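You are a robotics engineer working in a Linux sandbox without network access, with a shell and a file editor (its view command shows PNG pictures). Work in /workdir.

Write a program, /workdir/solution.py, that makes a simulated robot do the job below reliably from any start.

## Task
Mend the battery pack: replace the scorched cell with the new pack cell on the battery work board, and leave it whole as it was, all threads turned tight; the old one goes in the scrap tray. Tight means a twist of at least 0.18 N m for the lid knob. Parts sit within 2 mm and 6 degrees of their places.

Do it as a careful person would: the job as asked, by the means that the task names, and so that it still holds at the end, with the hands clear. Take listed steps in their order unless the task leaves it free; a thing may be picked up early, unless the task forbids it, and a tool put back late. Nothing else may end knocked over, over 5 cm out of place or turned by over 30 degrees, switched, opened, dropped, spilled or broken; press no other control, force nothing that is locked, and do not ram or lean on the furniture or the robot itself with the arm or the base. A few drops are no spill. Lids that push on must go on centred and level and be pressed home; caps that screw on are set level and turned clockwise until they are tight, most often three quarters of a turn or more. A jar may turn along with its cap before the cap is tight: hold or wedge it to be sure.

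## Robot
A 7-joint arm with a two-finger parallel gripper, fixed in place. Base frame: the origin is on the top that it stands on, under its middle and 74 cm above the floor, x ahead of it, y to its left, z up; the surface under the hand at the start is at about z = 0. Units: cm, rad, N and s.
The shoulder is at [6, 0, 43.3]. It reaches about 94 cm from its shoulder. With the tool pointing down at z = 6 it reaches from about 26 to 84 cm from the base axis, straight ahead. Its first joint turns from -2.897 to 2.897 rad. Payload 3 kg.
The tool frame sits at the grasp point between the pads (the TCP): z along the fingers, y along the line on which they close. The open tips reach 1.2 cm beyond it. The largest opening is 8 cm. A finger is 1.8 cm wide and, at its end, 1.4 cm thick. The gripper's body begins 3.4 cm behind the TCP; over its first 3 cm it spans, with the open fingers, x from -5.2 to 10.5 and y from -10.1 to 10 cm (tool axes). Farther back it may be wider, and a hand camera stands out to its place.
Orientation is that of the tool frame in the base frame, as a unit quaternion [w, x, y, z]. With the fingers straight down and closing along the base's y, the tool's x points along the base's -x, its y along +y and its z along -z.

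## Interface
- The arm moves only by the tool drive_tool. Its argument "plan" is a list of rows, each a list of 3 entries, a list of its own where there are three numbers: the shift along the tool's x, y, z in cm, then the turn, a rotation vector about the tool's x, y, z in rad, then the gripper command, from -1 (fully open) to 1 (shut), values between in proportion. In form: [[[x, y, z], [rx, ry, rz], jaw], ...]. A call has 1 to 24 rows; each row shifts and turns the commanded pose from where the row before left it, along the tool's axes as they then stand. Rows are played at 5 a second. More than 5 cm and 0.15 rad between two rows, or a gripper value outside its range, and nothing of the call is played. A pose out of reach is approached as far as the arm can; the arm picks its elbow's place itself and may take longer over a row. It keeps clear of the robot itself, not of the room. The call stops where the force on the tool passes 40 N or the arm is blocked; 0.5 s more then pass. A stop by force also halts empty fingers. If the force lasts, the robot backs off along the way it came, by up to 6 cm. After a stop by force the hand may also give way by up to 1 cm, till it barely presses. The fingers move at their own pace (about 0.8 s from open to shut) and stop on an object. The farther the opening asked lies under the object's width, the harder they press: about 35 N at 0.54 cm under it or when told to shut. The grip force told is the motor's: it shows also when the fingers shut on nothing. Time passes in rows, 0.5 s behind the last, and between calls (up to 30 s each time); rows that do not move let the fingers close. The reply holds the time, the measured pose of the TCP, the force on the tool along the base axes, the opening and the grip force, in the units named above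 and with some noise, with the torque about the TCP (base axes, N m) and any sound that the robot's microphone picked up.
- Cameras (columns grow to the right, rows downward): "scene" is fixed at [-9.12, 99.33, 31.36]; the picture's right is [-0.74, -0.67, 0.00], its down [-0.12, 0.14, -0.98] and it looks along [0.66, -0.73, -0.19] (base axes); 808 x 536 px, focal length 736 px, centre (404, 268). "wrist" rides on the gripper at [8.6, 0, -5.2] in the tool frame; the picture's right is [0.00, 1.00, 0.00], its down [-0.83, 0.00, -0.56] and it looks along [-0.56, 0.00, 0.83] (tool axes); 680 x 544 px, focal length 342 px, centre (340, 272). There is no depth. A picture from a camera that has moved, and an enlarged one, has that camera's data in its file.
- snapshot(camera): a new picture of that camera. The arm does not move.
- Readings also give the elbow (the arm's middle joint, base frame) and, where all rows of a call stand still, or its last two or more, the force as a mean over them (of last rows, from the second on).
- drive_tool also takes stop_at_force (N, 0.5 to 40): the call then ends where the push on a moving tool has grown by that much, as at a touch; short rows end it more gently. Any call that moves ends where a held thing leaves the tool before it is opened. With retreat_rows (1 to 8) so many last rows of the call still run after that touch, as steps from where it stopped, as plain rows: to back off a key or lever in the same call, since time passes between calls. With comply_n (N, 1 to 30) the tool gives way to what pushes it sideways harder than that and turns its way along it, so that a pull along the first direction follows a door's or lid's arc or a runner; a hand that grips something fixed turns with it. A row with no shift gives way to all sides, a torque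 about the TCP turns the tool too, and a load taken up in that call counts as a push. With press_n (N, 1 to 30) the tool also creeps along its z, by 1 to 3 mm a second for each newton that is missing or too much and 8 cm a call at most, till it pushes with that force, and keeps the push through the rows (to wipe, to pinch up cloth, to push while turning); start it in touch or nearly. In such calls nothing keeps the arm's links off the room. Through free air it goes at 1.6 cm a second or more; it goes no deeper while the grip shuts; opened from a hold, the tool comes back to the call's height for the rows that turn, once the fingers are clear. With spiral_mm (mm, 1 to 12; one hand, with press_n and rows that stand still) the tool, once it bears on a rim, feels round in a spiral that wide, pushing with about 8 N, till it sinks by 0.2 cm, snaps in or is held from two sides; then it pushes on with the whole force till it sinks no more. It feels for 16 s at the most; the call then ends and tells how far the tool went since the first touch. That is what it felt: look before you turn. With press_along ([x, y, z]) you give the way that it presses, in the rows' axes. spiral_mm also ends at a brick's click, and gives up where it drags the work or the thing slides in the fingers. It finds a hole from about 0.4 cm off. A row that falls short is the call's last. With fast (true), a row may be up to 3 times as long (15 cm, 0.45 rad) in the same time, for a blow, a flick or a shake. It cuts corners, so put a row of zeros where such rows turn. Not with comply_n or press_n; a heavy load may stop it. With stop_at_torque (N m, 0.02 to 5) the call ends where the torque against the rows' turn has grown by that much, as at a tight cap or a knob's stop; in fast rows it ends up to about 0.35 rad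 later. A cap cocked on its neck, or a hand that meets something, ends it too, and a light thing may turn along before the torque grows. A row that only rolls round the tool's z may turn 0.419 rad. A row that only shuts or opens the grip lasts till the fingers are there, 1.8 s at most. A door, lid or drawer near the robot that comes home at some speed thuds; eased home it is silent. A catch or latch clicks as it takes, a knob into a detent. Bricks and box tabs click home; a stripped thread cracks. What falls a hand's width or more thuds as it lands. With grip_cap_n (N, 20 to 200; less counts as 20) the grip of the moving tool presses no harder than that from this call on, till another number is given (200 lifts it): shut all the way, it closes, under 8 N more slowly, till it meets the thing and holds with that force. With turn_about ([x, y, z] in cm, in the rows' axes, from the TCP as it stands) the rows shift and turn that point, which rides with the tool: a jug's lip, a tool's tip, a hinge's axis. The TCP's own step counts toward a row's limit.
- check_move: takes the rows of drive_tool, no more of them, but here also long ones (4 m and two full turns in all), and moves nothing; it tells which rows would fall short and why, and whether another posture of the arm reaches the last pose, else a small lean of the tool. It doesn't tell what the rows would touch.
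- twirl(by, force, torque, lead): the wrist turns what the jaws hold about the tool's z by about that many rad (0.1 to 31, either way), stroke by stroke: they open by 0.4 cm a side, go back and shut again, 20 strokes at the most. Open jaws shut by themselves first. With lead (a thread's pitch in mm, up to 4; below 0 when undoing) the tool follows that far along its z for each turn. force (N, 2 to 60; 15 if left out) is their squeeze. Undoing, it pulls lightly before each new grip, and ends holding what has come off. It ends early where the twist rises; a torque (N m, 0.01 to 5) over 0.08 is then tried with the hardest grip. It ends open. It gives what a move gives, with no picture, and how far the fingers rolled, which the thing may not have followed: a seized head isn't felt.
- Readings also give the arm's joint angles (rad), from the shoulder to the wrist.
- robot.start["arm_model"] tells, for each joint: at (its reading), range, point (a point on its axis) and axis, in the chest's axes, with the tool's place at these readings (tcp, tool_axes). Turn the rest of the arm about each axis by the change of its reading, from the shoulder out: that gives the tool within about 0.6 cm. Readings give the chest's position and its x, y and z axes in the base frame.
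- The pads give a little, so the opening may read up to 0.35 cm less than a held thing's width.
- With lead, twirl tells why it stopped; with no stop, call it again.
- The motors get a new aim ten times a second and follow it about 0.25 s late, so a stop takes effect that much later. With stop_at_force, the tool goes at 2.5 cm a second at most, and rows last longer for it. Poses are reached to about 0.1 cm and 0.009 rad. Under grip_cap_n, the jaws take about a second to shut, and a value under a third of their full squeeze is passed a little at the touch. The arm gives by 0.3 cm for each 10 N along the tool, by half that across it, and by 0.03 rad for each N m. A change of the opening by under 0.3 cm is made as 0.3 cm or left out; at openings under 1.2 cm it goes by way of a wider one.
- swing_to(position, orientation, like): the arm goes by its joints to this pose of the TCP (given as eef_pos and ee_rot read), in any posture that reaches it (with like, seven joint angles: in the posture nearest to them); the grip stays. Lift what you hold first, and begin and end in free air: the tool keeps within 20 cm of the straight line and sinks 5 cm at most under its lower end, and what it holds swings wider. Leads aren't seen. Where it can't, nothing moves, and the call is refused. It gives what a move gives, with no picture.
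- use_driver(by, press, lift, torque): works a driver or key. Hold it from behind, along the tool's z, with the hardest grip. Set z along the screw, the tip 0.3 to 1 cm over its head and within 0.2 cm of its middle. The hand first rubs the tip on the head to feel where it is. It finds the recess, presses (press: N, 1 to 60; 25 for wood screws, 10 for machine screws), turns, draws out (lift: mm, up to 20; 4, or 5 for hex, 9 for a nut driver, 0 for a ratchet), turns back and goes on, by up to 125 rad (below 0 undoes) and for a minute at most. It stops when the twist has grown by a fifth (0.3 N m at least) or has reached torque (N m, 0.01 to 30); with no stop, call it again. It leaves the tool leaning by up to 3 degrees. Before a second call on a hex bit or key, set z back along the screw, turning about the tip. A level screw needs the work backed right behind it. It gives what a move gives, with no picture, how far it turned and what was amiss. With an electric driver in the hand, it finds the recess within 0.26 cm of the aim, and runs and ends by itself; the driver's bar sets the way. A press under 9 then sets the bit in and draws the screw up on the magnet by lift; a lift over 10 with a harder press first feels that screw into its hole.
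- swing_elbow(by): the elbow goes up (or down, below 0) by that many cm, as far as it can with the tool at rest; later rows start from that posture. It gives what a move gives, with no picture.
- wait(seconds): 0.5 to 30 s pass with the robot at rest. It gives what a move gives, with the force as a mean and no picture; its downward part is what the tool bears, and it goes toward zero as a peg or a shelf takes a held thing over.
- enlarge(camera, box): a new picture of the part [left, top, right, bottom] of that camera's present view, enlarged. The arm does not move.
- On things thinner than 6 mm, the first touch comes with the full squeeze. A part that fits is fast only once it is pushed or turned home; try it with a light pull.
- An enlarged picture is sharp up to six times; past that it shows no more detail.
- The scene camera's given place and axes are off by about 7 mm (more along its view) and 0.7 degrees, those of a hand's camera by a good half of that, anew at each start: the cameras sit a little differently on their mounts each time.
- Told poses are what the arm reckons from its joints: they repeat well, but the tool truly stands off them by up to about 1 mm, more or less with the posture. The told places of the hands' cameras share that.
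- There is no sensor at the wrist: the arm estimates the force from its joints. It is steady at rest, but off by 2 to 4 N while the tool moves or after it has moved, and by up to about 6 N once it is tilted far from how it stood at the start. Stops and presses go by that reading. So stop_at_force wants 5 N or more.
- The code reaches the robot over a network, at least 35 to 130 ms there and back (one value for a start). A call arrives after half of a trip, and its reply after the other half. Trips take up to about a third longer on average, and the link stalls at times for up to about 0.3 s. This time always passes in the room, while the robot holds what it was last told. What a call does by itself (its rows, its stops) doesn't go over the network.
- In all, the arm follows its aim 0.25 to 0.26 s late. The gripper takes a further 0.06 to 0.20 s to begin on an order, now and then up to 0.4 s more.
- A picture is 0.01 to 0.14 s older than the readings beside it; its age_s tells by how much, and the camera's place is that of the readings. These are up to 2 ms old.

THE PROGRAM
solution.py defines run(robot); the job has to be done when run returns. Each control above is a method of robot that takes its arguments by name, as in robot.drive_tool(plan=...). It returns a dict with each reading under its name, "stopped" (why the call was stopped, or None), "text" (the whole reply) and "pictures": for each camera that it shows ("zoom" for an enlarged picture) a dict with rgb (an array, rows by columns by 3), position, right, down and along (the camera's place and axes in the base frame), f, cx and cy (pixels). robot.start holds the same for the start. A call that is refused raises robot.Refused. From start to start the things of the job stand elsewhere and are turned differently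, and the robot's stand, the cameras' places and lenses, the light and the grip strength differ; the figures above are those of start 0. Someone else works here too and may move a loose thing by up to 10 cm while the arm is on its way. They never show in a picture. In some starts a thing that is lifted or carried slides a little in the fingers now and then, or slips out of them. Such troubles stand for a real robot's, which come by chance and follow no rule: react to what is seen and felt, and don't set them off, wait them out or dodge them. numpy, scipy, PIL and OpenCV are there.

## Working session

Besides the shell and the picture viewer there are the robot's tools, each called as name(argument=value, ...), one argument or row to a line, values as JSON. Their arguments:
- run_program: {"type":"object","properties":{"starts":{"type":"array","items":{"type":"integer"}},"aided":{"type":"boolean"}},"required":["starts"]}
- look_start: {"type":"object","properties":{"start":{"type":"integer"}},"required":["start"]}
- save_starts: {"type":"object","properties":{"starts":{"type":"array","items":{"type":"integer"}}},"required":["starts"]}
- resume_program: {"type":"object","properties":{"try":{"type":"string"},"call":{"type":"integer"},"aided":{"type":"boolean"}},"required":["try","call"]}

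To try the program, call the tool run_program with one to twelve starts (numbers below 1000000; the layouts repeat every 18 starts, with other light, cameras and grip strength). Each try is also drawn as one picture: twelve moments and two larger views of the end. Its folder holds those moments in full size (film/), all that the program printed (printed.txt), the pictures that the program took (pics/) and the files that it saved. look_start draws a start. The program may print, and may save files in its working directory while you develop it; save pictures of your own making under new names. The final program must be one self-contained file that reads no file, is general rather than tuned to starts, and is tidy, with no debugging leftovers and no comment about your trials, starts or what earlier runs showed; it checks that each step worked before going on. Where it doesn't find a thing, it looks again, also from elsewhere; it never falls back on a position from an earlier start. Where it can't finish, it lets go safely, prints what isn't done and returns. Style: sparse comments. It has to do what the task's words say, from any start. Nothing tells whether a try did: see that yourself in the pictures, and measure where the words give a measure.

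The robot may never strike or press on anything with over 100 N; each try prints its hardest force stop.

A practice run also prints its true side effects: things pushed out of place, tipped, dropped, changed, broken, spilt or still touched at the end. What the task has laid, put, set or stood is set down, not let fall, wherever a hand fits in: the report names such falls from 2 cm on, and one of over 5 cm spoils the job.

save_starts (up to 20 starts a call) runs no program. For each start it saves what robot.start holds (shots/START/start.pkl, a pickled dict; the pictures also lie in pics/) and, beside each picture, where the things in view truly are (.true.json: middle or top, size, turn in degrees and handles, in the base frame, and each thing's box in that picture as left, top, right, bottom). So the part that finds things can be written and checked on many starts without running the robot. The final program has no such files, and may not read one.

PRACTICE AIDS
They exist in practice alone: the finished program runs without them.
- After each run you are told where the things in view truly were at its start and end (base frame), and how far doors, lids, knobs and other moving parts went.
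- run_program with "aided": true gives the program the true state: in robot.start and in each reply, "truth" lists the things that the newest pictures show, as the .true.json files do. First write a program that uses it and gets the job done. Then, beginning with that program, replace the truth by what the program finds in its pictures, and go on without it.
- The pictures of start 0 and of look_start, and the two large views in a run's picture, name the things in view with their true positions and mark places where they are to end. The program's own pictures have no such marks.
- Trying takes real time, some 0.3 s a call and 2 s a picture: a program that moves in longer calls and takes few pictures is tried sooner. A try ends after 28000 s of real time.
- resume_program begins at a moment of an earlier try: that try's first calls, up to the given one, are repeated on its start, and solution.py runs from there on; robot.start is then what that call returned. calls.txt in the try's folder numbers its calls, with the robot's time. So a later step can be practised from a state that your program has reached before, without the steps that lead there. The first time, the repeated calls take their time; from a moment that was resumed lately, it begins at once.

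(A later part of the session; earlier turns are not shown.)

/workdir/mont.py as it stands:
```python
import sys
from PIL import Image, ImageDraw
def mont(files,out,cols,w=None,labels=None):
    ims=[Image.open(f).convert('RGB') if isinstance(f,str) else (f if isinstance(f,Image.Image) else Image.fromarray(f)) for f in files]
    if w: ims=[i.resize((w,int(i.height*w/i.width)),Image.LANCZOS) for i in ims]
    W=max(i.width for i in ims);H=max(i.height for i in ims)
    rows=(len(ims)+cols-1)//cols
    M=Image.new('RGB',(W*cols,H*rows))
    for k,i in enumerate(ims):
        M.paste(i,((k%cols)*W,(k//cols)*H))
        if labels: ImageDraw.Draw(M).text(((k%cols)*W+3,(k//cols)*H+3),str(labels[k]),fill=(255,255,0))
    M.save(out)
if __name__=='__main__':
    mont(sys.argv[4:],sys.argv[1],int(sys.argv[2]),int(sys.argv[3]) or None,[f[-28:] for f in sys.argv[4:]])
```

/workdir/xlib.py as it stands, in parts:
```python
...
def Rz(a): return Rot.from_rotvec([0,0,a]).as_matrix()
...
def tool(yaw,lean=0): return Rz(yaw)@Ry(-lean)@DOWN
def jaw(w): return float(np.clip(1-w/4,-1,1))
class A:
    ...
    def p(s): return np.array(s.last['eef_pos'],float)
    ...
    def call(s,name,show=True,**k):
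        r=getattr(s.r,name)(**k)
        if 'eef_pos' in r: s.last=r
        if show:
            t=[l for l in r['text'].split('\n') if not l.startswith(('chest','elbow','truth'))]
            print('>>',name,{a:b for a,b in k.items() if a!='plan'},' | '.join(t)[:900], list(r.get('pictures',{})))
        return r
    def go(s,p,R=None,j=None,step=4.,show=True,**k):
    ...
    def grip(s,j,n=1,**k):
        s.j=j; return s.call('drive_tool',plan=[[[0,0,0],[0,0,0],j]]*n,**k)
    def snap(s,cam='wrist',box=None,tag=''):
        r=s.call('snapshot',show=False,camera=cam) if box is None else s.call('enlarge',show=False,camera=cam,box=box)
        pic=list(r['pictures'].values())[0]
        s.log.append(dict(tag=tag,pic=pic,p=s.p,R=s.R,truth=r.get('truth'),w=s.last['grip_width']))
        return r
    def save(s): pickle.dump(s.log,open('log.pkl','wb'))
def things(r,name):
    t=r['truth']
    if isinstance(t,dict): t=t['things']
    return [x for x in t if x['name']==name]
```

run_program(
  starts=[1],
  aided=true,
)

```text
start 1: the program ran to its end; ended at 109 s after 15 calls; force stops 0; side effects: none; picture: runs/002_start1/film.png
truly, at the start (base frame, cm): pack cell middle [61.2, 6.3, 5.4], turned 45.0 degrees; pack cell middle [62.7, 7.8, 5.4], turned 45.0 degrees; pack cell middle [64.2, 9.4, 5.4], turned 45.0 degrees; pack cell middle [48.7, -5.8, 4.7], turned 165.0 degrees; pack cell middle [67.2, 12.4, 5.4], turned 45.0 degrees; pack lid middle [64.2, 9.4, 9.6], turned 45.0 degrees; lid knob middle [59.4, 4.5, 11.4], turned 45.0 degrees; lid knob middle [69.0, 14.2, 11.4], turned 45.0 degrees; scorched cell middle [65.7, 10.9, 5.4], turned 45.0 degrees; scrap top [78.1, 24.4, 1.8], turned 45.0 degrees; battery pack leaflet middle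 [42.5, 27.1, 13.3], turned 42.0 degrees; battery work board middle [60.7, 12.9, 1.6], turned 45.0 degrees
truly, at the end (base frame, cm): pack cell middle [61.1, 6.3, 5.5], turned 45.0 degrees; pack cell middle [62.6, 7.9, 5.5], turned 45.0 degrees; pack cell middle [64.2, 9.4, 5.5], turned 45.0 degrees; pack cell middle [48.7, -5.8, 4.7], turned 165.0 degrees; pack cell middle [67.2, 12.4, 5.4], turned 45.0 degrees; pack lid middle [64.2, 9.3, 9.7], turned 45.0 degrees; lid knob middle [59.4, 4.6, 11.8], turned -125.0 degrees; lid knob middle [69.0, 14.2, 11.4], turned 45.0 degrees; scorched cell middle [65.7, 10.9, 5.5], turned 45.0 degrees; scrap top [78.1, 24.4, 1.8], turned 45.0 degrees; cell case middle [64.2, 9.4, 6.4], turned 45.0 degrees; battery work board middle [60.7, 12.9, 1.6], turned 45.0 degrees; battery pack leaflet middle [42.5, 27.1, 13.3], turned 42.0 degrees; scrap tray middle [78.1, 24.4, 2.5], turned 45.0 degrees
'rgb': (544, 680, 3)}
>> drive_tool {} time: 7.5 | eef_pos: [64.21, 9.5, 16.08] | ee_rot: [0.0, 0.384, 0.923, 0.001] | force: [0.0, -0.3, 1.3] | ft_torque: [0.03, -0.3, 0.05] | grip_width: 8.0 | grip_force: 0.0 | joint angles: [0.801, 0.689, -0.634, 2.019, 0.677, 0.649, 0.506] | joints allow a turn about the tool's z of: [1.745, -5.236] []
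   want [64.2  9.4 16. ] err [0.01 0.1  0.08] [ 0.0018 -0.0008 -0.0031]
>> drive_tool {} time: 10.6 | eef_pos: [59.37, 4.54, 15.98] | ee_rot: [0.001, -0.383, 0.924, -0.002] | force: [-0.4, -1.8, 0.7] | ft_torque: [0.21, -0.05, 0.09] | grip_width: 8.0 | grip_force: 0.1 | joint angles: [0.487, 0.489, -0.363, 2.248, 0.379, 0.459, -0.965] | joints allow a turn about the tool's z of: [3.491, -3.665] []
   want [59.39  4.59 16.  ] err [-0.02 -0.05 -0.02] [-0.0029 -0.0034  0.0005]
>> drive_tool {} time: 11.7 | eef_pos: [59.43, 4.56, 12.2] | ee_rot: [-0.002, -0.381, 0.924, -0.001] | force: [1.1, 1.3, -0.1] | ft_torque: [0.0, -0.01, 0.05] | grip_width: 4.2 | grip_force: 0.1 | joint angles: [0.438, 0.583, -0.305, 2.211, 0.424, 0.407, -0.995] | joints allow a turn about the tool's z of: [3.491, -3.665] []
   want [59.39  4.59 12.2 ] err [ 0.04 -0.03  0.  ] [-0.0034  0.0029 -0.0032]
>> twirl {'by': -6.28, 'force': 30, 'torque': 1.0, 'lead': -1.0} time: 35.8 | eef_pos: [59.36, 4.58, 12.33] | ee_rot: [0.002, 0.924, 0.383, 0.001] | force: [0.9, 0.0, 1.3] | mean force: [0.94, -0.1, 1.25] | ft_torque: [-0.02, -0.07, 0.03] | grip_width: 4.22 | grip_force: 0.1 | joint angles: [-0.41, 0.613, 0.433, 2.203, -0.611, 0.44, -3.412] | fingers rolled: -6.283 | strokes: 3 []
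[{'name': 'lid knob', 'centre': [59.4, 4.6, 11.5], 'size': [2.8, 2.8, 1.5], 'yaw': 45.0, 'tilt': 0, 'foot_top_z': [10.8, 12.3]}, {'name': 'lid knob', 'centre': [69.0, 14.2, 11.4], 'size': [2.8, 2.8, 1.5], 'yaw': 45.0, 'tilt': 0, 'foot_top_z': [10.7, 12.2]}]
>> twirl {'by': -31, 'force': 15, 'lead': -1.0} time: 108.8 | eef_pos: [59.36, 4.62, 12.61] | ee_rot: [-0.004, 0.887, 0.463, 0.002] | force: [0.3, 1.1, -0.1] | mean force: [0.27, 1.13, -0.2] | ft_torque: [-0.02, -0.13, 0.18] | grip_width: 4.25 | grip_force: 0.1 | joint angles: [-0.679, 0.717, 0.689, 2.171, -0.885, 0.56, -3.423] | fingers rolled: -15.882 | strokes: 6 []
[{'name': 'lid knob', 'centre': [59.4, 4.6, 11.8], 'size': [2.8, 2.8, 1.5], 'yaw': -125.0, 'tilt': 0, 'foot_top_z': [11.0, 12.5]}, {'name': 'lid knob', 'centre': [69.0, 14.2, 11.4], 'size': [2.8, 2.8, 1.5], 'yaw': 45.0, 'tilt': 0, 'foot_top_z': [10.7, 12.2]}]
```

```bash
cd /workdir; ls -R runs/002_start1 | head -50; head -c 2500 runs/002_start1/printed.txt; cat runs/002_start1/calls.txt; python3 mont.py v/a.png 3 0 runs/002_start1/pics/*.png
```

```text
runs/002_start1:
calls.txt
film
film.png
log.pkl
pics
printed.txt
solution.py

runs/002_start1/film:
00_0s.png
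01_0s.png
02_8s.png
03_8s.png
04_8s.png
05_36s.png
06_36s.png
07_109s.png
08_109s.png
09_109s.png
10_109s.png
11_109s.png

runs/002_start1/pics:
000_scene.json
000_scene.png
000_wrist.json
000_wrist.png
004_wrist.json
004_wrist.png
005_zoom.json
005_zoom.png
008_wrist.json
008_wrist.png
010_wrist.json
010_wrist.png
012_wrist.json
012_wrist.png
015_wrist.json
015_wrist.png
018_wrist.json
018_wrist.png
<class 'list'> [{'name': 'pack cell', 'centre': [61.2, 6.3, 5.4], 'size': [1.8, 1.8, 6.5], 'yaw': 45.0, 'tilt': 0, 'foot_top_z': [2.2, 8.7]}, {'name': 'pack cell', 'centre': [62.7, 7.8, 5.4], 'size': [1.8, 1.8, 6.5], 'yaw': 45.0, 'tilt': 0, 'foot_top_z': [2.2, 8.7]}, {'name': 'pack cell', 'centre': [64.2, 9.4, 5.4 ['Refused', '__class__', '__delattr__', '__dict__', '__dir__', '__doc__', '__eq__', '__firstlineno__', '__format__', '__ge__', '__getattr__', '__getattribute__', '__getstate__', '__gt__', '__hash__', '__init__', '__init_subclass__', '__le__', '__lt__', '__module__', '__ne__', '__new__', '__reduce__', '__reduce_ex__', '__repr__', '__setattr__', '__sizeof__', '__static_attributes__', '__str__', '__subclasshook__', '__weakref__', '_answer', '_n', 'start']
>> drive_tool {} time: 0.8 | eef_pos: [41.26, 25.48, 36.05] | ee_rot: [-0.001, -0.001, 1.0, 0.0] | force: [-0.4, -1.1, 0.2] | ft_torque: [0.09, -0.27, 0.05] | grip_width: 8.0 | grip_force: 0.1 | joint angles: [0.883, -0.25, -0.257, 2.534, -0.082, 0.852, 0.688] | joints allow a turn about the tool's z of: [1.396, -5.061] []
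   want [41.23 25.56 36.  ] err [ 0.03 -0.08  0.05] [-0.     0.002 -0.   ]
>> drive_tool {} time: 3.0 | eef_pos: [64.16, 9.31, 36.03] | ee_rot: [0.001, -0.383, 0.924, 0.0] | force: [0.4, -1.4, -0.5] | ft_torque: [0.25, -0.17, 0.06] | grip_width: 8.0 | grip_force: 0.0 | joint angles: [0.632, 0.22, -0.496, 2.005, 0.129, 0.944, -0.717] | joints allow a turn about the tool's z of: [3.316, -2.967] []
   want [64.2  9.4 36. ] err [-0.04 -0.09  0.03] [ 0.0008 -0.0018  0.0005]
>> drive_tool {} time: 4.3 | eef_pos: [64.23, 9.45, 23.95] | ee_rot: [0.0, -0.383, 0.924, 0.0] | force: [1.0, -1.2, 0.5] | ft_torque: [0.31, -0.03, 0.12] | grip_width: 8.0 | grip_force: 0.0 | joint angles: [0.6, 0.433, -0.447, 2.065, 0.283, 0.702, -0.813] | joints allow a turn about the tool's z of: [3.316, -3.665] []
   want [64.2  9.4 24. ] err [ 0.03  0.05 -0.05] [0.     0.     0.0005]
dict_keys(['stopped', 'text', 'taken', 'truth', 'pictures']) taken
dict_keys(['stopped', 'text', '2.72 times; it has an f, cx and cy of its own', 'truth', 'pictures']) 2.72 times; it has an f, cx and cy of its own {'position': array([58.1 ,  3.27, 29.08]), 'right': array([-7.051e-01,  7.091e-01, -1.000e-04]), 'down': array([0.5866, 0.5833, 0.5619]), 'along': array([ 0.3984,  0.3962, -0.8273]), 'f': 930.7, 'cx': 340.0, 'cy': 331.8, 'age_s': 0.127, 'rgb': (544, 680, 3)}
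>> drive_tool {} time: 7.5 | eef_pos: [64.21, 9.5, 16.08] | ee_1 0.8 s drive_tool
2 3.0 s drive_tool
3 4.3 s drive_tool
4 4.4 s snapshot
5 4.5 s enlarge
6 7.5 s drive_tool
7 7.6 s snapshot
8 10.6 s drive_tool
9 10.7 s snapshot
10 11.7 s drive_tool
11 11.8 s snapshot
12 35.8 s twirl
13 35.9 s snapshot
14 108.8 s twirl
15 108.8 s snapshot
```

View /workdir/v/a.png

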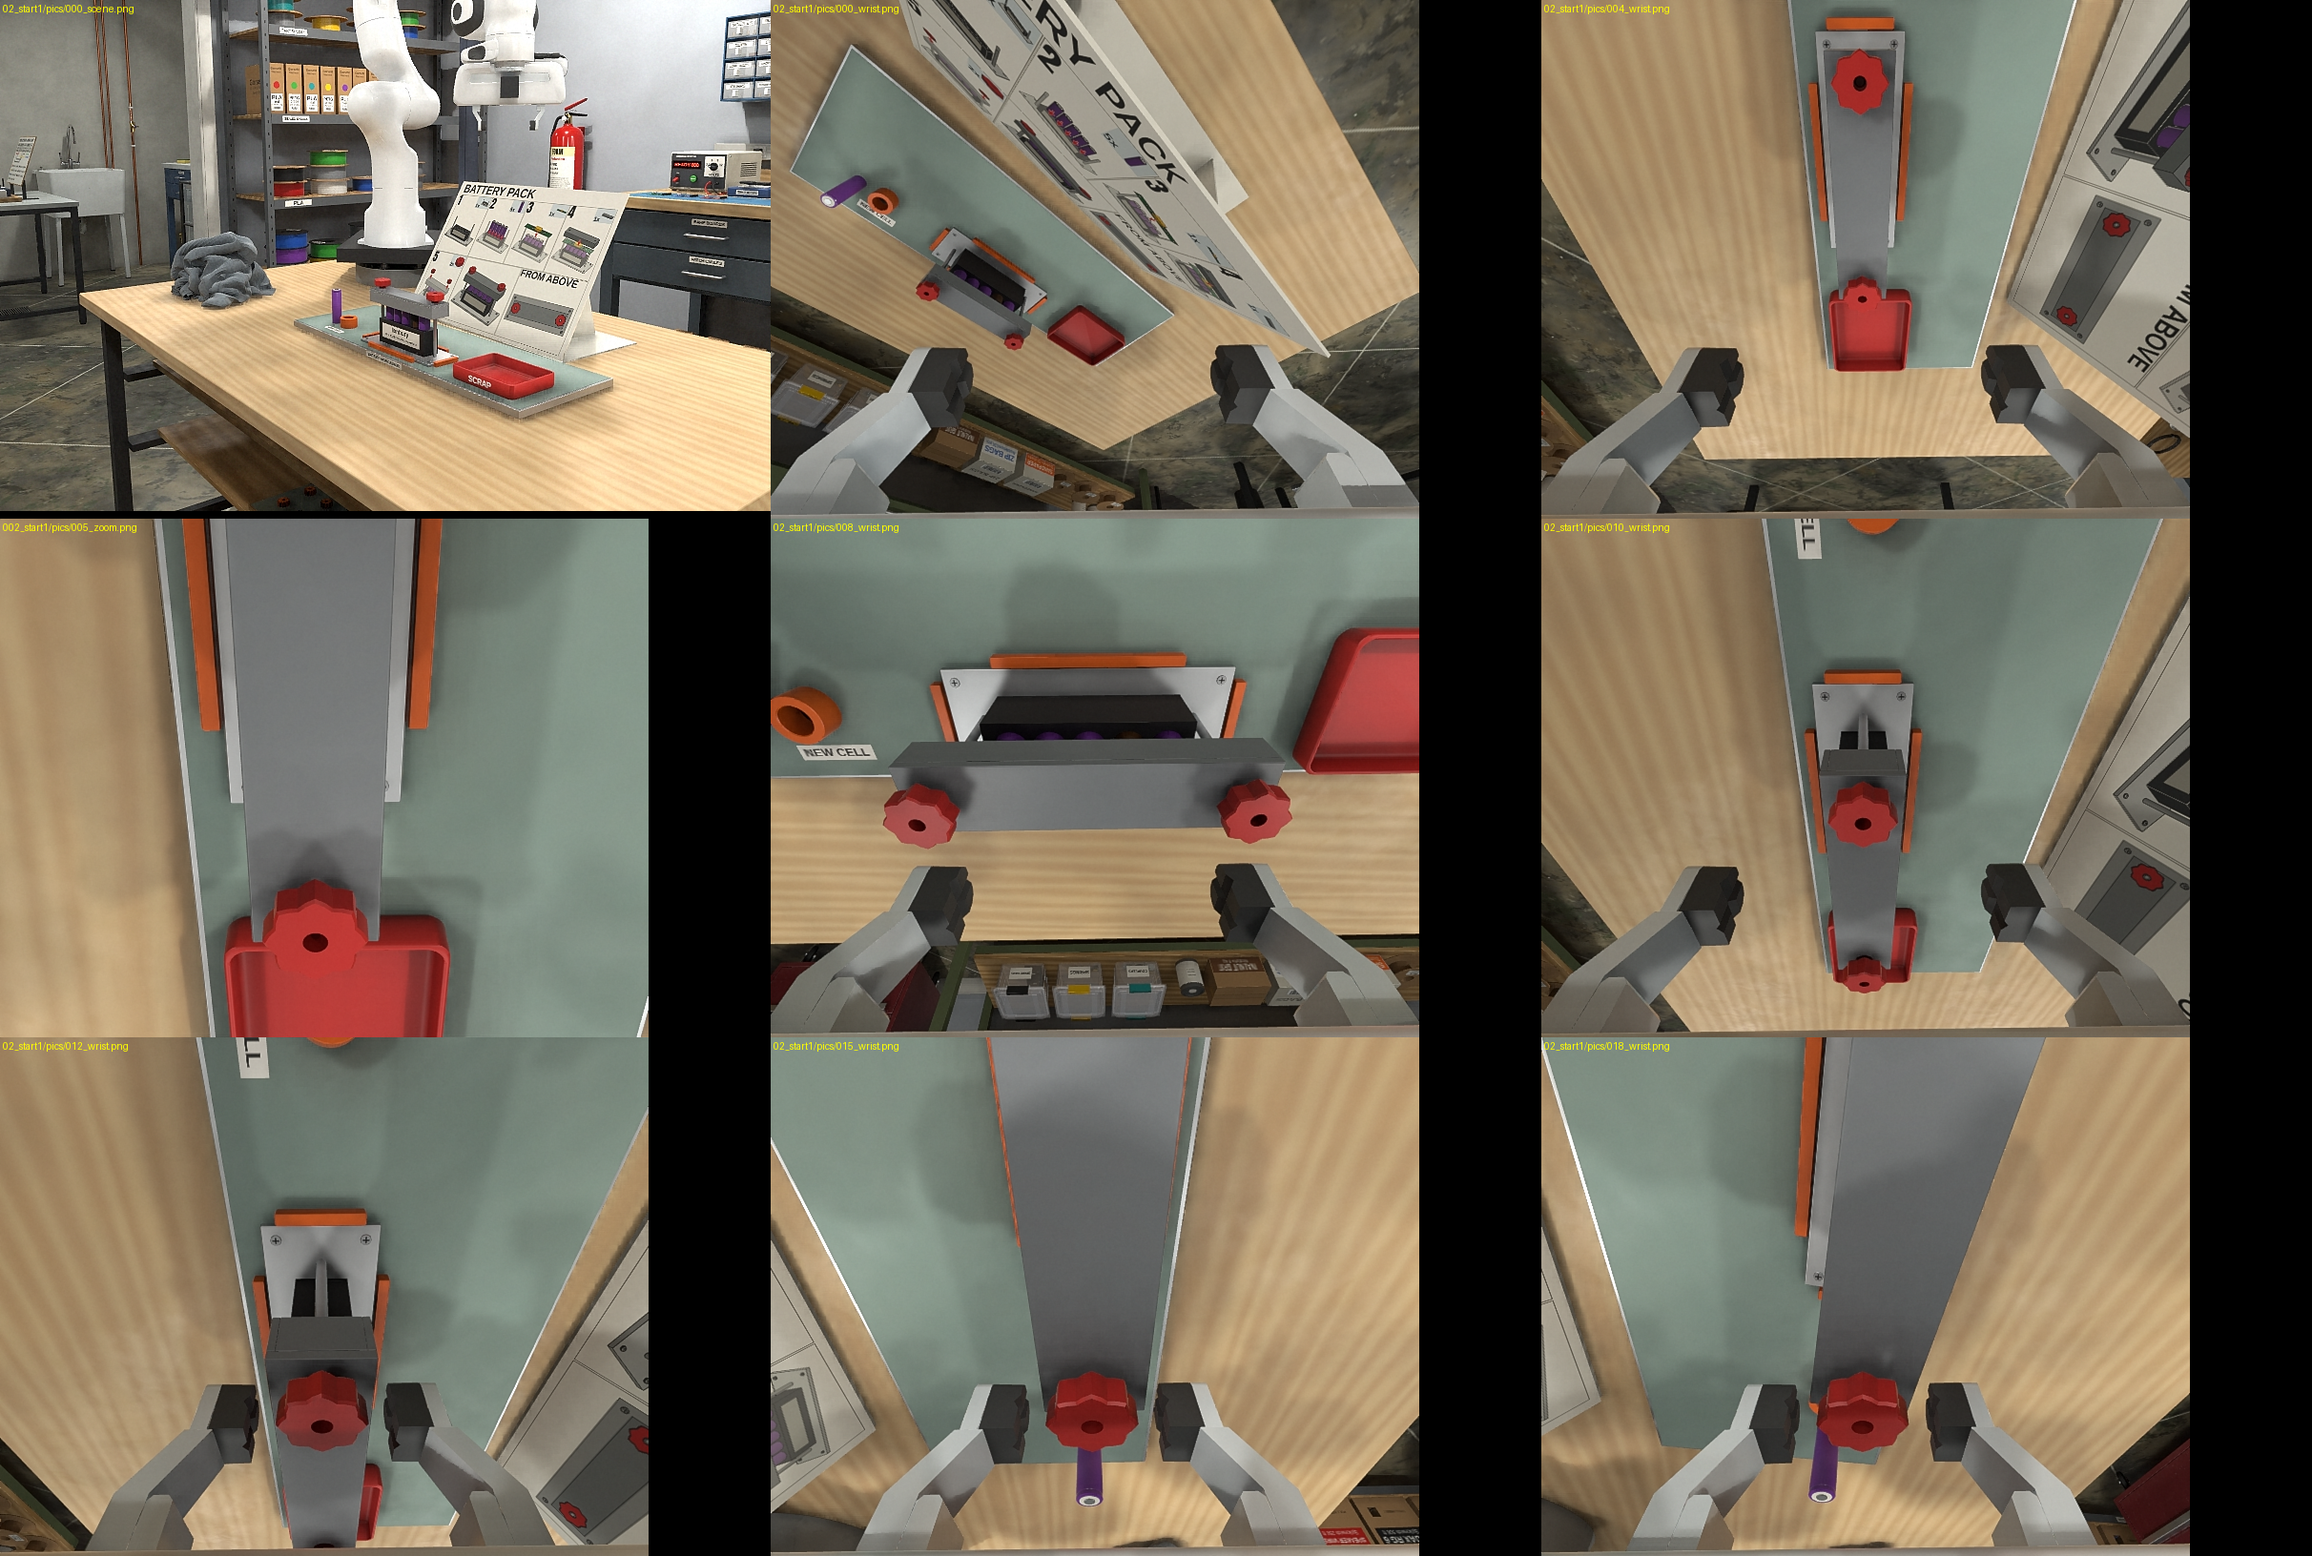

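```bash
cd /workdir; cat > x1.py <<'E'
import time
def run(robot):
    a=A(robot); a.last=a.call('wait',seconds=.5)
    c=np.array([64.2,9.37,0]); yaw=np.radians(45)
    L=lambda x,y,z: c+Rz(yaw)@[x,y,z]
    a.snap(box=[220,330,460,500])
    r=a.call('twirl',by=-31,force=15,lead=-1.0); print(r['text'])
    r=a.snap(); print(things(r,'lid knob'))
    if a.last['grip_force']<5:
        r=a.call('twirl',by=-31,force=15,lead=-1.0); print(r['text'])
        r=a.snap(); print(things(r,'lid knob'))
    a.save()
E
cat xlib.py x1.py > solution.py
```

```text
(no output)
```

resume_program(
  try="002_start1",
  call=15,
  aided=true,
)

```text
start 1: the program ran to its end; ended at 128 s after 4 calls; force stops 0; side effects: bp knob is still touched; picture: runs/003_start1/film.png
truly, at the start (base frame, cm): pack cell middle [61.2, 6.3, 5.4], turned 45.0 degrees; pack cell middle [62.7, 7.8, 5.4], turned 45.0 degrees; pack cell middle [64.2, 9.4, 5.4], turned 45.0 degrees; pack cell middle [48.7, -5.8, 4.7], turned 165.0 degrees; pack cell middle [67.2, 12.4, 5.4], turned 45.0 degrees; pack lid middle [64.2, 9.4, 9.6], turned 45.0 degrees; lid knob middle [59.4, 4.5, 11.4], turned 45.0 degrees; lid knob middle [69.0, 14.2, 11.4], turned 45.0 degrees; scorched cell middle [65.7, 10.9, 5.4], turned 45.0 degrees; scrap top [78.1, 24.4, 1.8], turned 45.0 degrees; battery pack leaflet middle [42.5, 27.1, 13.3], turned 42.0 degrees; battery work board middle [60.7, 12.9, 1.6], turned 45.0 degrees
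truly, at the end (base frame, cm): pack cell middle [61.1, 6.3, 5.5], turned 45.0 degrees; pack cell middle [62.6, 7.9, 5.5], turned 45.0 degrees; pack cell middle [64.2, 9.4, 5.5], turned 45.0 degrees; pack cell middle [48.7, -5.8, 4.7], turned 165.0 degrees; pack cell middle [67.2, 12.4, 5.4], turned 45.0 degrees; pack lid middle [64.2, 9.4, 9.7], turned 45.0 degrees; lid knob middle [59.4, 4.6, 12.3], turned 54.0 degrees; lid knob middle [69.0, 14.2, 11.4], turned 45.0 degrees; scorched cell middle [65.7, 10.9, 5.5], turned 45.0 degrees; scrap top [78.1, 24.4, 1.8], turned 45.0 degrees; cell case middle [64.2, 9.4, 6.4], turned 45.0 degrees; battery work board middle [60.7, 12.9, 1.6], turned 45.0 degrees; battery pack leaflet middle [42.5, 27.1, 13.3], turned 42.0 degrees; scrap tray middle [78.1, 24.4, 2.5], turned 45.0 degrees
>> wait {'seconds': 0.5} time: 109.9 | eef_pos: [59.36, 4.6, 12.59] | ee_rot: [-0.004, 0.887, 0.462, 0.002] | force: [0.2, 1.2, -0.2] | mean force: [0.23, 1.19, -0.19] | ft_torque: [-0.04, -0.12, 0.18] | grip_width: 4.25 | grip_force: 0.0 | joint angles: [-0.679, 0.717, 0.689, 2.171, -0.885, 0.56, -3.423] []
>> twirl {'by': -31, 'force': 15, 'lead': -1.0} time: 127.5 | eef_pos: [59.3, 4.57, 13.2] | ee_rot: [-0.004, 0.887, 0.461, 0.0] | force: [1.6, 0.4, -1.0] | ft_torque: [-0.08, 0.04, 0.07] | grip_width: 2.75 | grip_force: 17.1 | joint angles: [-0.703, 0.712, 0.717, 2.176, -0.883, 0.579, -3.424] | fingers rolled: -3.142 | strokes: 2 | stopped: it has come off its thread and is still held []
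time: 127.5
eef_pos: [59.3, 4.57, 13.2]
ee_rot: [-0.004, 0.887, 0.461, 0.0]
force: [1.6, 0.4, -1.0]
ft_torque: [-0.08, 0.04, 0.07]
grip_width: 2.75
grip_force: 17.1
joint angles: [-0.703, 0.712, 0.717, 2.176, -0.883, 0.579, -3.424]
elbow: [28.8, -12.3, 63.18]
chest position: [0.01, -0.01, 43.31]
chest axes: [[1.0, 0.0, 0.0], [0.0, 1.0, 0.0], [0.0, 0.0, 1.0]]
fingers rolled: -3.142
strokes: 2
stopped: it has come off its thread and is still held
[{'name': 'lid knob', 'centre': [59.4, 4.6, 12.3], 'size': [2.8, 2.8, 1.5], 'yaw': 54.0, 'tilt': 0, 'foot_top_z': [11.6, 13.1]}, {'name': 'lid knob', 'centre': [69.0, 14.2, 11.4], 'size': [2.8, 2.8, 1.5], 'yaw': 45.0, 'tilt': 0, 'foot_top_z': [10.7, 12.2]}]
```

```bash
cd /workdir; cat > x1.py <<'E'
import time
def run(robot):
    t0=time.time()
    a=A(robot); a.j=jaw(2.5)
    c=np.array([64.2,9.37,0]); yaw=np.radians(45)
    L=lambda x,y,z: c+Rz(yaw)@[x,y,z]
    a.go(a.p+[0,0,3],j=1,grip_cap_n=25); a.snap()
    a.go(L(-13,7,16),tool(yaw)); a.go(L(-13,7,4)); a.go(L(-13,7,2.5),stop_at_force=6)
    a.snap(); a.grip(jaw(4)); a.go(L(-13,7,16)); r=a.snap(); print(things(r,'lid knob'),time.time()-t0)
    K=L(6.8,0,12.25)
    a.go(K+[0,0,4]); 
    q7=a.last['joint angles'][6]; print('q7',q7)
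    y0=yaw-np.radians(135)
    a.go(K+[0,0,4],tool(y0)); a.go(K,j=jaw(3.7),step=2)
    print(time.time()-t0)
    for i in range(6):
        a.grip(1,grip_cap_n=40 if i==0 else 20)
        n=12; st=np.radians(270)
        a.call('drive_tool',plan=[[[0,0,-.075/n],[0,0,-st/n],1]]*n)
        a.call('drive_tool',plan=[[[0,0,-.15],[0,0,0],1]]*2,stop_at_force=6)
        r=a.snap(); print(things(r,'lid knob'),time.time()-t0)
        if i==5: break
        a.grip(jaw(3.7))
        dz=a.p[2]-(K[2]+.075*(i+1))
        a.call('drive_tool',plan=[[[0,0,dz/n],[0,0,st/n],a.j]]*n)
    a.save()
E
cat xlib.py x1.py > solution.py
```

```text
(no output)
```

resume_program(
  try="003_start1",
  call=19,
  aided=true,
)

```text
start 1: the program ran to its end; ended at 195 s after 46 calls; force stops 1, the hardest at 43 N; side effects: bp knob is still touched; picture: runs/004_start1/film.png
truly, at the start (base frame, cm): pack cell middle [61.2, 6.3, 5.4], turned 45.0 degrees; pack cell middle [62.7, 7.8, 5.4], turned 45.0 degrees; pack cell middle [64.2, 9.4, 5.4], turned 45.0 degrees; pack cell middle [48.7, -5.8, 4.7], turned 165.0 degrees; pack cell middle [67.2, 12.4, 5.4], turned 45.0 degrees; pack lid middle [64.2, 9.4, 9.6], turned 45.0 degrees; lid knob middle [59.4, 4.5, 11.4], turned 45.0 degrees; lid knob middle [69.0, 14.2, 11.4], turned 45.0 degrees; scorched cell middle [65.7, 10.9, 5.4], turned 45.0 degrees; scrap top [78.1, 24.4, 1.8], turned 45.0 degrees; battery pack leaflet middle [42.5, 27.1, 13.3], turned 42.0 degrees; battery work board middle [60.7, 12.9, 1.6], turned 45.0 degrees
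truly, at the end (base frame, cm): pack cell middle [61.1, 6.3, 5.5], turned 45.0 degrees; pack cell middle [62.6, 7.8, 5.5], turned 45.0 degrees; pack cell middle [64.2, 9.3, 5.6], turned 45.0 degrees; pack cell middle [48.6, -5.8, 4.7], turned 165.0 degrees; pack cell middle [67.2, 12.3, 5.6], turned 45.0 degrees; pack lid middle [64.1, 9.3, 9.7], turned 45.0 degrees; lid knob middle [51.7, 6.9, 2.2], turned 33.0 degrees; lid knob middle [68.9, 14.1, 11.9], turned -53.0 degrees; scorched cell middle [65.7, 10.8, 5.6], turned 45.0 degrees; scrap top [78.1, 24.4, 1.8], turned 45.0 degrees; cell case middle [64.1, 9.3, 6.5], turned 45.0 degrees; battery work board middle [60.7, 12.9, 1.6], turned 45.0 degrees; scrap tray middle [78.1, 24.4, 2.5], turned 45.0 degrees; battery pack leaflet middle [42.5, 27.1, 13.3], turned 42.0 degrees
 hardest at 43 N []
[{'name': 'lid knob', 'centre': [51.7, 6.9, 2.2], 'size': [2.8, 2.8, 1.5], 'yaw': 33.0, 'tilt': 180, 'foot_top_z': [1.4, 2.9]}, {'name': 'lid knob', 'centre': [68.9, 14.2, 11.9], 'size': [2.8, 2.8, 1.5], 'yaw': 37.0, 'tilt': 1, 'foot_top_z': [11.1, 12.6]}] 198.35918498039246
>> drive_tool {} time: 186.2 | eef_pos: [68.93, 14.23, 12.9] | ee_rot: [0.004, 0.759, 0.651, 0.011] | force: [0.2, 0.6, -1.2] | mean force: [0.65, 1.11, -1.46] | ft_torque: [0.01, -0.2, 0.06] | grip_width: 3.67 | grip_force: 0.0 | joint angles: [-0.785, 1.454, 1.274, 1.723, -1.51, 1.241, -3.649] | joints allow a turn about the tool's z of: [5.76, 0.0] | stops so far: 1, the hardest at 43 N []
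>> drive_tool {} time: 189.2 | eef_pos: [68.92, 14.18, 12.88] | ee_rot: [0.015, 0.078, 0.997, 0.002] | force: [0.5, 0.4, 0.5] | ft_torque: [0.18, -0.04, 0.07] | grip_width: 3.67 | grip_force: 0.0 | joint angles: [-0.754, 1.361, 1.197, 1.73, -1.433, 1.155, 1.07] | joints allow a turn about the tool's z of: [1.047, -4.712] | stops so far: 1, the hardest at 43 N []
>> drive_tool {'grip_cap_n': 20} time: 191.0 | eef_pos: [68.94, 14.19, 12.88] | ee_rot: [0.015, 0.076, 0.997, 0.002] | force: [0.8, 0.4, 0.4] | mean force: [0.84, 0.53, 0.45] | ft_torque: [-0.06, -0.13, -0.01] | grip_width: 2.67 | grip_force: 17.9 | joint angles: [-0.754, 1.361, 1.197, 1.73, -1.433, 1.155, 1.065] | joints allow a turn about the tool's z of: [1.047, -4.712] | stops so far: 1, the hardest at 43 N []
>> drive_tool {} time: 194.2 | eef_pos: [68.89, 14.26, 12.98] | ee_rot: [0.003, 0.756, 0.654, 0.013] | force: [2.2, 4.0, -0.1] | ft_torque: [0.21, 0.31, 0.19] | grip_width: 2.67 | grip_force: 17.5 | joint angles: [-0.789, 1.457, 1.276, 1.726, -1.513, 1.239, -3.655] | joints allow a turn about the tool's z of: [5.76, 0.0] | stops so far: 1, the hardest at 43 N []
>> drive_tool {'stop_at_force': 6} time: 195.2 | eef_pos: [68.86, 14.16, 13.11] | ee_rot: [0.006, 0.758, 0.652, 0.014] | force: [0.2, 1.1, -3.0] | ft_torque: [0.11, 0.08, 0.16] | grip_width: 2.67 | grip_force: 17.4 | joint angles: [-0.794, 1.452, 1.276, 1.733, -1.515, 1.236, -3.646] | joints allow a turn about the tool's z of: [5.76, 0.0] | stops so far: 1, the hardest at 43 N []
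[{'name': 'lid knob', 'centre': [51.7, 6.9, 2.2], 'size': [2.8, 2.8, 1.5], 'yaw': 33.0, 'tilt': 180, 'foot_top_z': [1.4, 2.9]}, {'name': 'lid knob', 'centre': [68.9, 14.1, 11.9], 'size': [2.8, 2.8, 1.5], 'yaw': -53.0, 'tilt': 1, 'foot_top_z': [11.2, 12.7]}] 236.90655326843262
```

```bash
cd /workdir; cat runs/003_start1/calls.txt | tail -5
```

```text
15 108.8 s snapshot
16 109.9 s wait
17 110.0 s enlarge
18 127.5 s twirl
19 127.5 s snapshot
```

```bash
cd /workdir; cat > pr.py <<'E'
import sys,re
for l in open(sys.argv[1]):
    l=re.sub(r"\| joints allow[^|]*|\| ee_rot[^|]*|\| stops so far[^|]*|'name': |'size': \[[^]]*\], |\| mean force[^|]*",'',l.rstrip())
    l=l.replace('drive_tool','dt').replace('joint angles','q').replace('eef_pos','p').replace('grip_','g')
    print(l[:330])
E
python3 pr.py runs/004_start1/printed.txt | head -48; ls runs/004_start1/pics; python3 mont.py v/a.png 3 600 $(ls runs/004_start1/pics/*wrist.png | head -6)
```

```text
>> dt {'gcap_n': 25} time: 128.3 | p: [59.29, 4.49, 16.25] | force: [1.5, 2.3, 0.3] | ft_torque: [-0.22, -0.17, 0.28] | gwidth: 2.73 | gforce: 28.3 | q: [-0.761, 0.648, 0.789, 2.204, -0.815, 0.616, -3.468] 
   want [59.32  4.56 16.19] err [-0.03 -0.07  0.06] [0. 0. 0.]
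>> dt {} time: 130.0 | p: [57.89, 4.59, 16.22] | force: [0.4, 1.8, 0.2] | ft_torque: [-0.2, -0.18, 0.04] | gwidth: 2.73 | gforce: 28.2 | q: [-1.213, 1.276, 1.307, 2.189, -1.459, 1.185, -3.644] | out of reach, approached as far as the arm can: row 4 (row 4: joint 7 at its end (1 is at the shoulder); short by 0.3 cm and 0.087 rad)
   want [50.06  5.13 16.  ] err [ 7.83 -0.54  0.22] [-0.0061  0.0147 -2.5134]
>> dt {} time: 131.4 | p: [55.1, 4.85, 11.98] | force: [1.5, 0.5, 6.8] | ft_torque: [-0.08, -0.25, 0.1] | gwidth: 2.73 | gforce: 28.4 | q: [-1.234, 1.292, 1.211, 2.267, -1.606, 1.094, -3.553] | stopped in row 4: the force on the tool passed its limit at 43 N (the readings are from after the stop); the commanded pose is now the m
   want [50.06  5.13  4.  ] err [ 5.04 -0.28  7.98] [-0.0034 -0.0423 -0.0058]
>> dt {'stop_at_force': 6} time: 132.4 | p: [54.99, 4.82, 11.98] | force: [0.5, -1.0, 3.5] | ft_torque: [0.01, -0.07, 0.05] | gwidth: 2.73 | gforce: 28.6 | q: [-1.234, 1.286, 1.21, 2.269, -1.597, 1.093, -3.555] | stopped in row 1: the force on the tool changed by as much as was asked; the commanded pose now lies on the row's lin
   want [50.06  5.13  2.5 ] err [ 4.93 -0.31  9.48] [0.0002 0.0028 0.    ]
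>> dt {} time: 133.5 | p: [54.98, 4.81, 11.99] | force: [0.5, -1.1, 2.4] | ft_torque: [0.02, 0.0, 0.0] | gwidth: 4.0 | gforce: 0.0 | q: [-1.234, 1.285, 1.21, 2.269, -1.599, 1.093, -3.553] | heard: thud 
>> dt {} time: 134.5 | p: [50.08, 5.13, 15.9] | force: [-1.0, -0.6, 1.2] | ft_torque: [0.14, -0.26, 0.17] | gwidth: 4.03 | gforce: 0.2 | q: [-1.37, 1.208, 1.309, 2.454, -1.557, 1.107, -3.51] 
   want [50.06  5.13 16.  ] err [ 0.02  0.   -0.1 ] [-0.0015 -0.0013 -0.0013]
[{'lid knob', 'centre': [51.7, 6.9, 2.2], 'yaw': 33.0, 'tilt': 180, 'foot_top_z': [1.4, 2.9]}, {'lid knob', 'centre': [69.0, 14.1, 11.4], 'yaw': 44.0, 'tilt': 0, 'foot_top_z': [10.7, 12.2]}] 31.67410111427307
>> dt {} time: 136.4 | p: [69.01, 14.28, 16.31] | force: [0.0, -0.5, 1.7] | ft_torque: [-0.06, -0.18, 0.06] | gwidth: 4.03 | gforce: 0.1 | q: [-0.787, 1.365, 1.281, 1.745, -1.426, 1.234, -3.643] 
   want [69.01 14.18 16.25] err [0.   0.1  0.06] [0.002  0.0069 0.0013]
q7 -3.643
>> dt {} time: 137.2 | p: [69.04, 14.21, 16.39] | force: [0.6, 1.1, 2.2] | ft_torque: [-0.18, -0.13, 0.0] | gwidth: 4.03 | gforce: 0.1 | q: [-0.827, 1.522, 1.4, 1.745, -1.571, 1.37, -3.643] | out of reach, approached as far as the arm can: row 1 (row 1: joint 7 at its end (1 is at the shoulder); short by 0.1 cm and 0.07 rad) 
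   want [69.01 14.18 16.25] err [0.03 0.03 0.14] [ 0.0113 -0.0283 -0.1529]
>> dt {} time: 138.4 | p: [68.93, 14.27, 12.16] | force: [-0.1, 0.2, 1.9] | ft_torque: [0.07, -0.16, 0.18] | gwidth: 3.73 | gforce: 0.1 | q: [-0.785, 1.477, 1.274, 1.719, -1.538, 1.241, -3.643] 
   want [69.01 14.18 12.25] err [-0.08  0.09 -0.09] [-0.0041  0.0017 -0.0001]
36.73547077178955
>> dt {'gcap_n': 40} time: 139.6 | p: [68.98, 14.25, 12.2] | force: [2.0, 0.2, 2.8] | ft_torque: [0.03, -0.17, 0.2] | gwidth: 2.7 | gforce: 28.2 | q: [-0.787, 1.478, 1.274, 1.717, -1.538, 1.241, -3.644] 
>> dt {} time: 140.3 | p: [68.98, 14.25, 12.2] | force: [2.2, 0.2, 2.7] | ft_torque: [0.03, -0.15, 0.19] | gwidth: 2.7 | gforce: 29.1 | q: [-0.787, 1.478, 1.274, 1.717, -1.538, 1.241, -3.644] | out of reach, approached as far as the arm can: row 1 (row 1: joint 7 at its end (1 is at the shoulder); short by 0.0 cm and 0.384 rad) 
>> dt {'stop_at_force': 6} time: 141.3 | p: [68.91, 14.19, 12.33] | force: [0.2, 0.0, -2.1] | ft_torque: [0.06, -0.11, 0.19] | gwidth: 2.7 | gforce: 28.6 | q: [-0.789, 1.475, 1.274, 1.723, -1.536, 1.239, -3.643] 
[{'lid knob', 'centre': [51.7, 6.9, 2.2], 'yaw': 33.0, 'tilt': 180, 'foot_top_z': [1.4, 2.9]}, {'lid knob', 'centre': [68.9, 14.1, 11.5], 'yaw': 43.0, 'tilt': 0, 'foot_top_z': [10.8, 12.3]}] 47.174225091934204
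>> dt {} time: 143.4 | p: [68.96, 14.27, 12.31] | force: [1.0, -0.2, 2.4] | ft_torque: [0.02, -0.04, 0.13] | gwidth: 3.7 | gforce: 0.1 | q: [-0.784, 1.473, 1.274, 1.717, -1.532, 1.244, -3.644] 
>> dt {} time: 146.4 | p: [68.98, 14.22, 12.52] | force: [-0.1, -0.1, 0.2] | ft_torque: [-0.06, -0.16, 0.08] | gwidth: 3.7 | gforce: 0.0 | q: [-0.705, 1.265, 1.103, 1.73, -1.332, 1.056, 1.056] 
>> dt {'gcap_n': 20} time: 148.1 | p: [68.99, 14.18, 12.51] | force: [0.2, 0.2, 0.7] | ft_torque: [0.05, -0.1, 0.09] | gwidth: 2.7 | gforce: 16.8 | q: [-0.707, 1.267, 1.103, 1.73, -1.333, 1.056, 1.045] 
>> dt {} time: 151.1 | p: [68.9, 14.22, 12.58] | force: [0.0, -1.9, 1.0] | ft_torque: [0.35, 0.04, 0.17] | gwidth: 2.7 | gforce: 15.8 | q: [-0.782, 1.443, 1.258, 1.724, -1.506, 1.22, -3.644] 
>> dt {'stop_at_force': 6} time: 152.1 | p: [68.91, 14.17, 12.71] | force: [-1.6, -2.4, -4.1] | ft_torque: [0.18, 0.07, 0.19] | gwidth: 2.7 | gforce: 16.3 | q: [-0.787, 1.457, 1.271, 1.726, -1.522, 1.236, -3.639] 
[{'lid knob', 'centre': [51.7, 6.9, 2.2], 'yaw': 33.0, 'tilt': 180, 'foot_top_z': [1.4, 2.9]}, {'lid knob', 'centre': [68.9, 14.2, 11.6], 'yaw': -51.0, 'tilt': 1, 'foot_top_z': [10.9, 12.4]}] 83.58177089691162
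>> dt {} time: 154.0 | p: [68.93, 14.19, 12.66] | force: [0.4, -0.4, 0.6] | ft_torque: [0.02, -0.09, 0.09] | gwidth: 3.7 | gforce: 0.1 | q: [-0.787, 1.457, 1.269, 1.724, -1.522, 1.234, -3.639] 
>> dt {} time: 157.0 | p: [68.96, 14.18, 12.66] | force: [1.1, 0.1, 0.1] | ft_torque: [0.14, -0.12, 0.1] | gwidth: 3.7 | gforce: 0.1 | q: [-0.756, 1.368, 1.199, 1.728, -1.443, 1.152, 1.077] 
>> dt {'gcap_n': 20} time: 158.7 | p: [68.96, 14.2, 12.67] | force: [0.4, 0.2, -0.7] | ft_torque: [0.0, -0.28, 0.1] | gwidth: 2.67 | gforce: 17.2 | q: [-0.756, 1.37, 1.199, 1.728, -1.443, 1.152, 1.063] 
>> dt {} time: 161.7 | p: [68.92, 14.25, 12.77] | force: [-0.3, 1.0, -0.3] | ft_torque: [0.3, -0.04, 0.11] | gwidth: 2.67 | gforce: 16.7 | q: [-0.789, 1.459, 1.272, 1.724, -1.513, 1.234, -3.653] 
>> dt {'stop_at_force': 6} time: 162.7 | p: [68.86, 14.14, 12.92] | force: [-1.1, -0.6, -5.1] | ft_torque: [0.14, 0.01, 0.07] | gwidth: 2.67 | gforce: 17.2 | q: [-0.792, 1.454, 1.272, 1.731, -1.517, 1.232, -3.646] 
[{'lid knob', 'centre': [51.7, 6.9, 2.2], 'yaw': 33.0, 'tilt': 180, 'foot_top_z': [1.4, 2.9]}, {'lid knob', 'centre': [68.9, 14.1, 11.8], 'yaw': -143.0, 'tilt': 1, 'foot_top_z': [11.0, 12.5]}] 119.08687734603882
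>> dt {} time: 164.6 | p: [68.92, 14.19, 12.97] | force: [0.0, -0.1, -0.3] | ft_torque: [0.03, -0.12, 0.09] | gwidth: 3.67 | gforce: 0.1 | q: [-0.787, 1.452, 1.272, 1.726, -1.511, 1.236, -3.649] 
>> dt {} time: 167.6 | p: [68.95, 14.24, 12.61] | force: [1.3, -0.1, 1.0] | ft_torque: [0.09, -0.02, 0.16] | gwidth: 3.67 | gforce: 0.0 | q: [-0.688, 1.227, 1.068, 1.735, -1.292, 1.018, 1.044] 
>> dt {'gcap_n': 20} time: 169.6 | p: [68.92, 14.24, 12.59] | force: [1.2, 0.2, 1.0] | ft_torque: [-0.01, 0.01, 0.16] | gwidth: 2.67 | gforce: 17.2 | q: [-0.688, 1.225, 1.066, 1.735, -1.292, 1.016, 1.042] 
>> dt {} time: 172.6 | p: [68.91, 14.24, 12.69] | force: [-0.6, 3.1, 0.2] | ft_torque: [-0.16, 0.2, -0.04] | gwidth: 2.67 | gforce: 16.8 | q: [-0.784, 1.457, 1.271, 1.721, -1.51, 1.237, -3.651] 
>> dt {'stop_at_force': 6} time: 173.6 | p: [68.84, 14.17, 12.82] | force: [-0.7, 2.0, -4.5] | ft_torque: [-0.22, 0.04, 0.01] | gwidth: 2.67 | gforce: 16.4 | q: [-0.789, 1.45, 1.269, 1.73, -1.513, 1.232, -3.644] 
[{'lid knob', 'centre': [51.7, 6.9, 2.2], 'yaw': 33.0, 'tilt': 180, 'foot_top_z': [1.4, 2.9]}, {'lid knob', 'centre': [68.9, 14.1, 11.8], 'yaw': 127.0, 'tilt': 1, 'foot_top_z': [11.0, 12.6]}] 158.78160047531128
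>> dt {} time: 175.5 | p: [68.91, 14.26, 12.89] | force: [0.1, 1.0, -0.7] | ft_torque: [0.0, -0.13, 0.11] | gwidth: 3.67 | gforce: 0.0 | q: [-0.784, 1.449, 1.269, 1.724, -1.508, 1.236, -3.646] 
>> dt {} time: 178.4 | p: [68.96, 14.22, 12.69] | force: [0.9, 1.2, 1.1] | ft_torque: [-0.05, 0.0, 0.04] | gwidth: 3.67 | gforce: 0.1 | q: [-0.75, 1.353, 1.183, 1.73, -1.424, 1.134, 1.072] 
>> dt {'gcap_n': 20} time: 180.3 | p: [68.96, 14.23, 12.67] | force: [0.6, 0.8, 0.6] | ft_torque: [-0.08, 0.03, 0.19] | gwidth: 2.67 | gforce: 17.2 | q: [-0.75, 1.353, 1.183, 1.73, -1.424, 1.134, 1.066] 
>> dt {} time: 183.3 | p: [68.9, 14.25, 12.77] | force: [0.8, 2.3, 1.1] | ft_torque: [0.02, 0.19, -0.05] | gwidth: 2.67 | gforce: 17.0 | q: [-0.787, 1.459, 1.274, 1.723, -1.515, 1.239, -3.651] 
>> dt {'stop_at_force': 6} time: 184.3 | p: [68.85, 14.17, 12.87] | force: [-2.0, 1.4, -4.1] | ft_torque: [-0.11, 0.14, -0.02] | gwidth: 2.67 | gforce: 17.6 | q: [-0.789, 1.454, 1.272, 1.73, -1.517, 1.237, -3.644] 
[{'lid knob', 'centre': [51.7, 6.9, 2.2], 'yaw': 33.0, 'tilt': 180, 'foot_top_z': [1.4, 2.9]}, {'lid knob', 'centre': [68.9, 14.2, 11.9], 'yaw': 37.0, 'tilt': 1, 'foot_top_z': [11.1, 12.6]}] 198.35918498039246
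025_wrist.json
025_wrist.png
027_wrist.json
027_wrist.png
031_wrist.json
031_wrist.png
035_wrist.json
035_wrist.png
042_wrist.json
042_wrist.png
050_wrist.json
050_wrist.png
057_wrist.json
057_wrist.png
064_wrist.json
064_wrist.png
071_wrist.json
071_wrist.png
078_wrist.json
078_wrist.png
```

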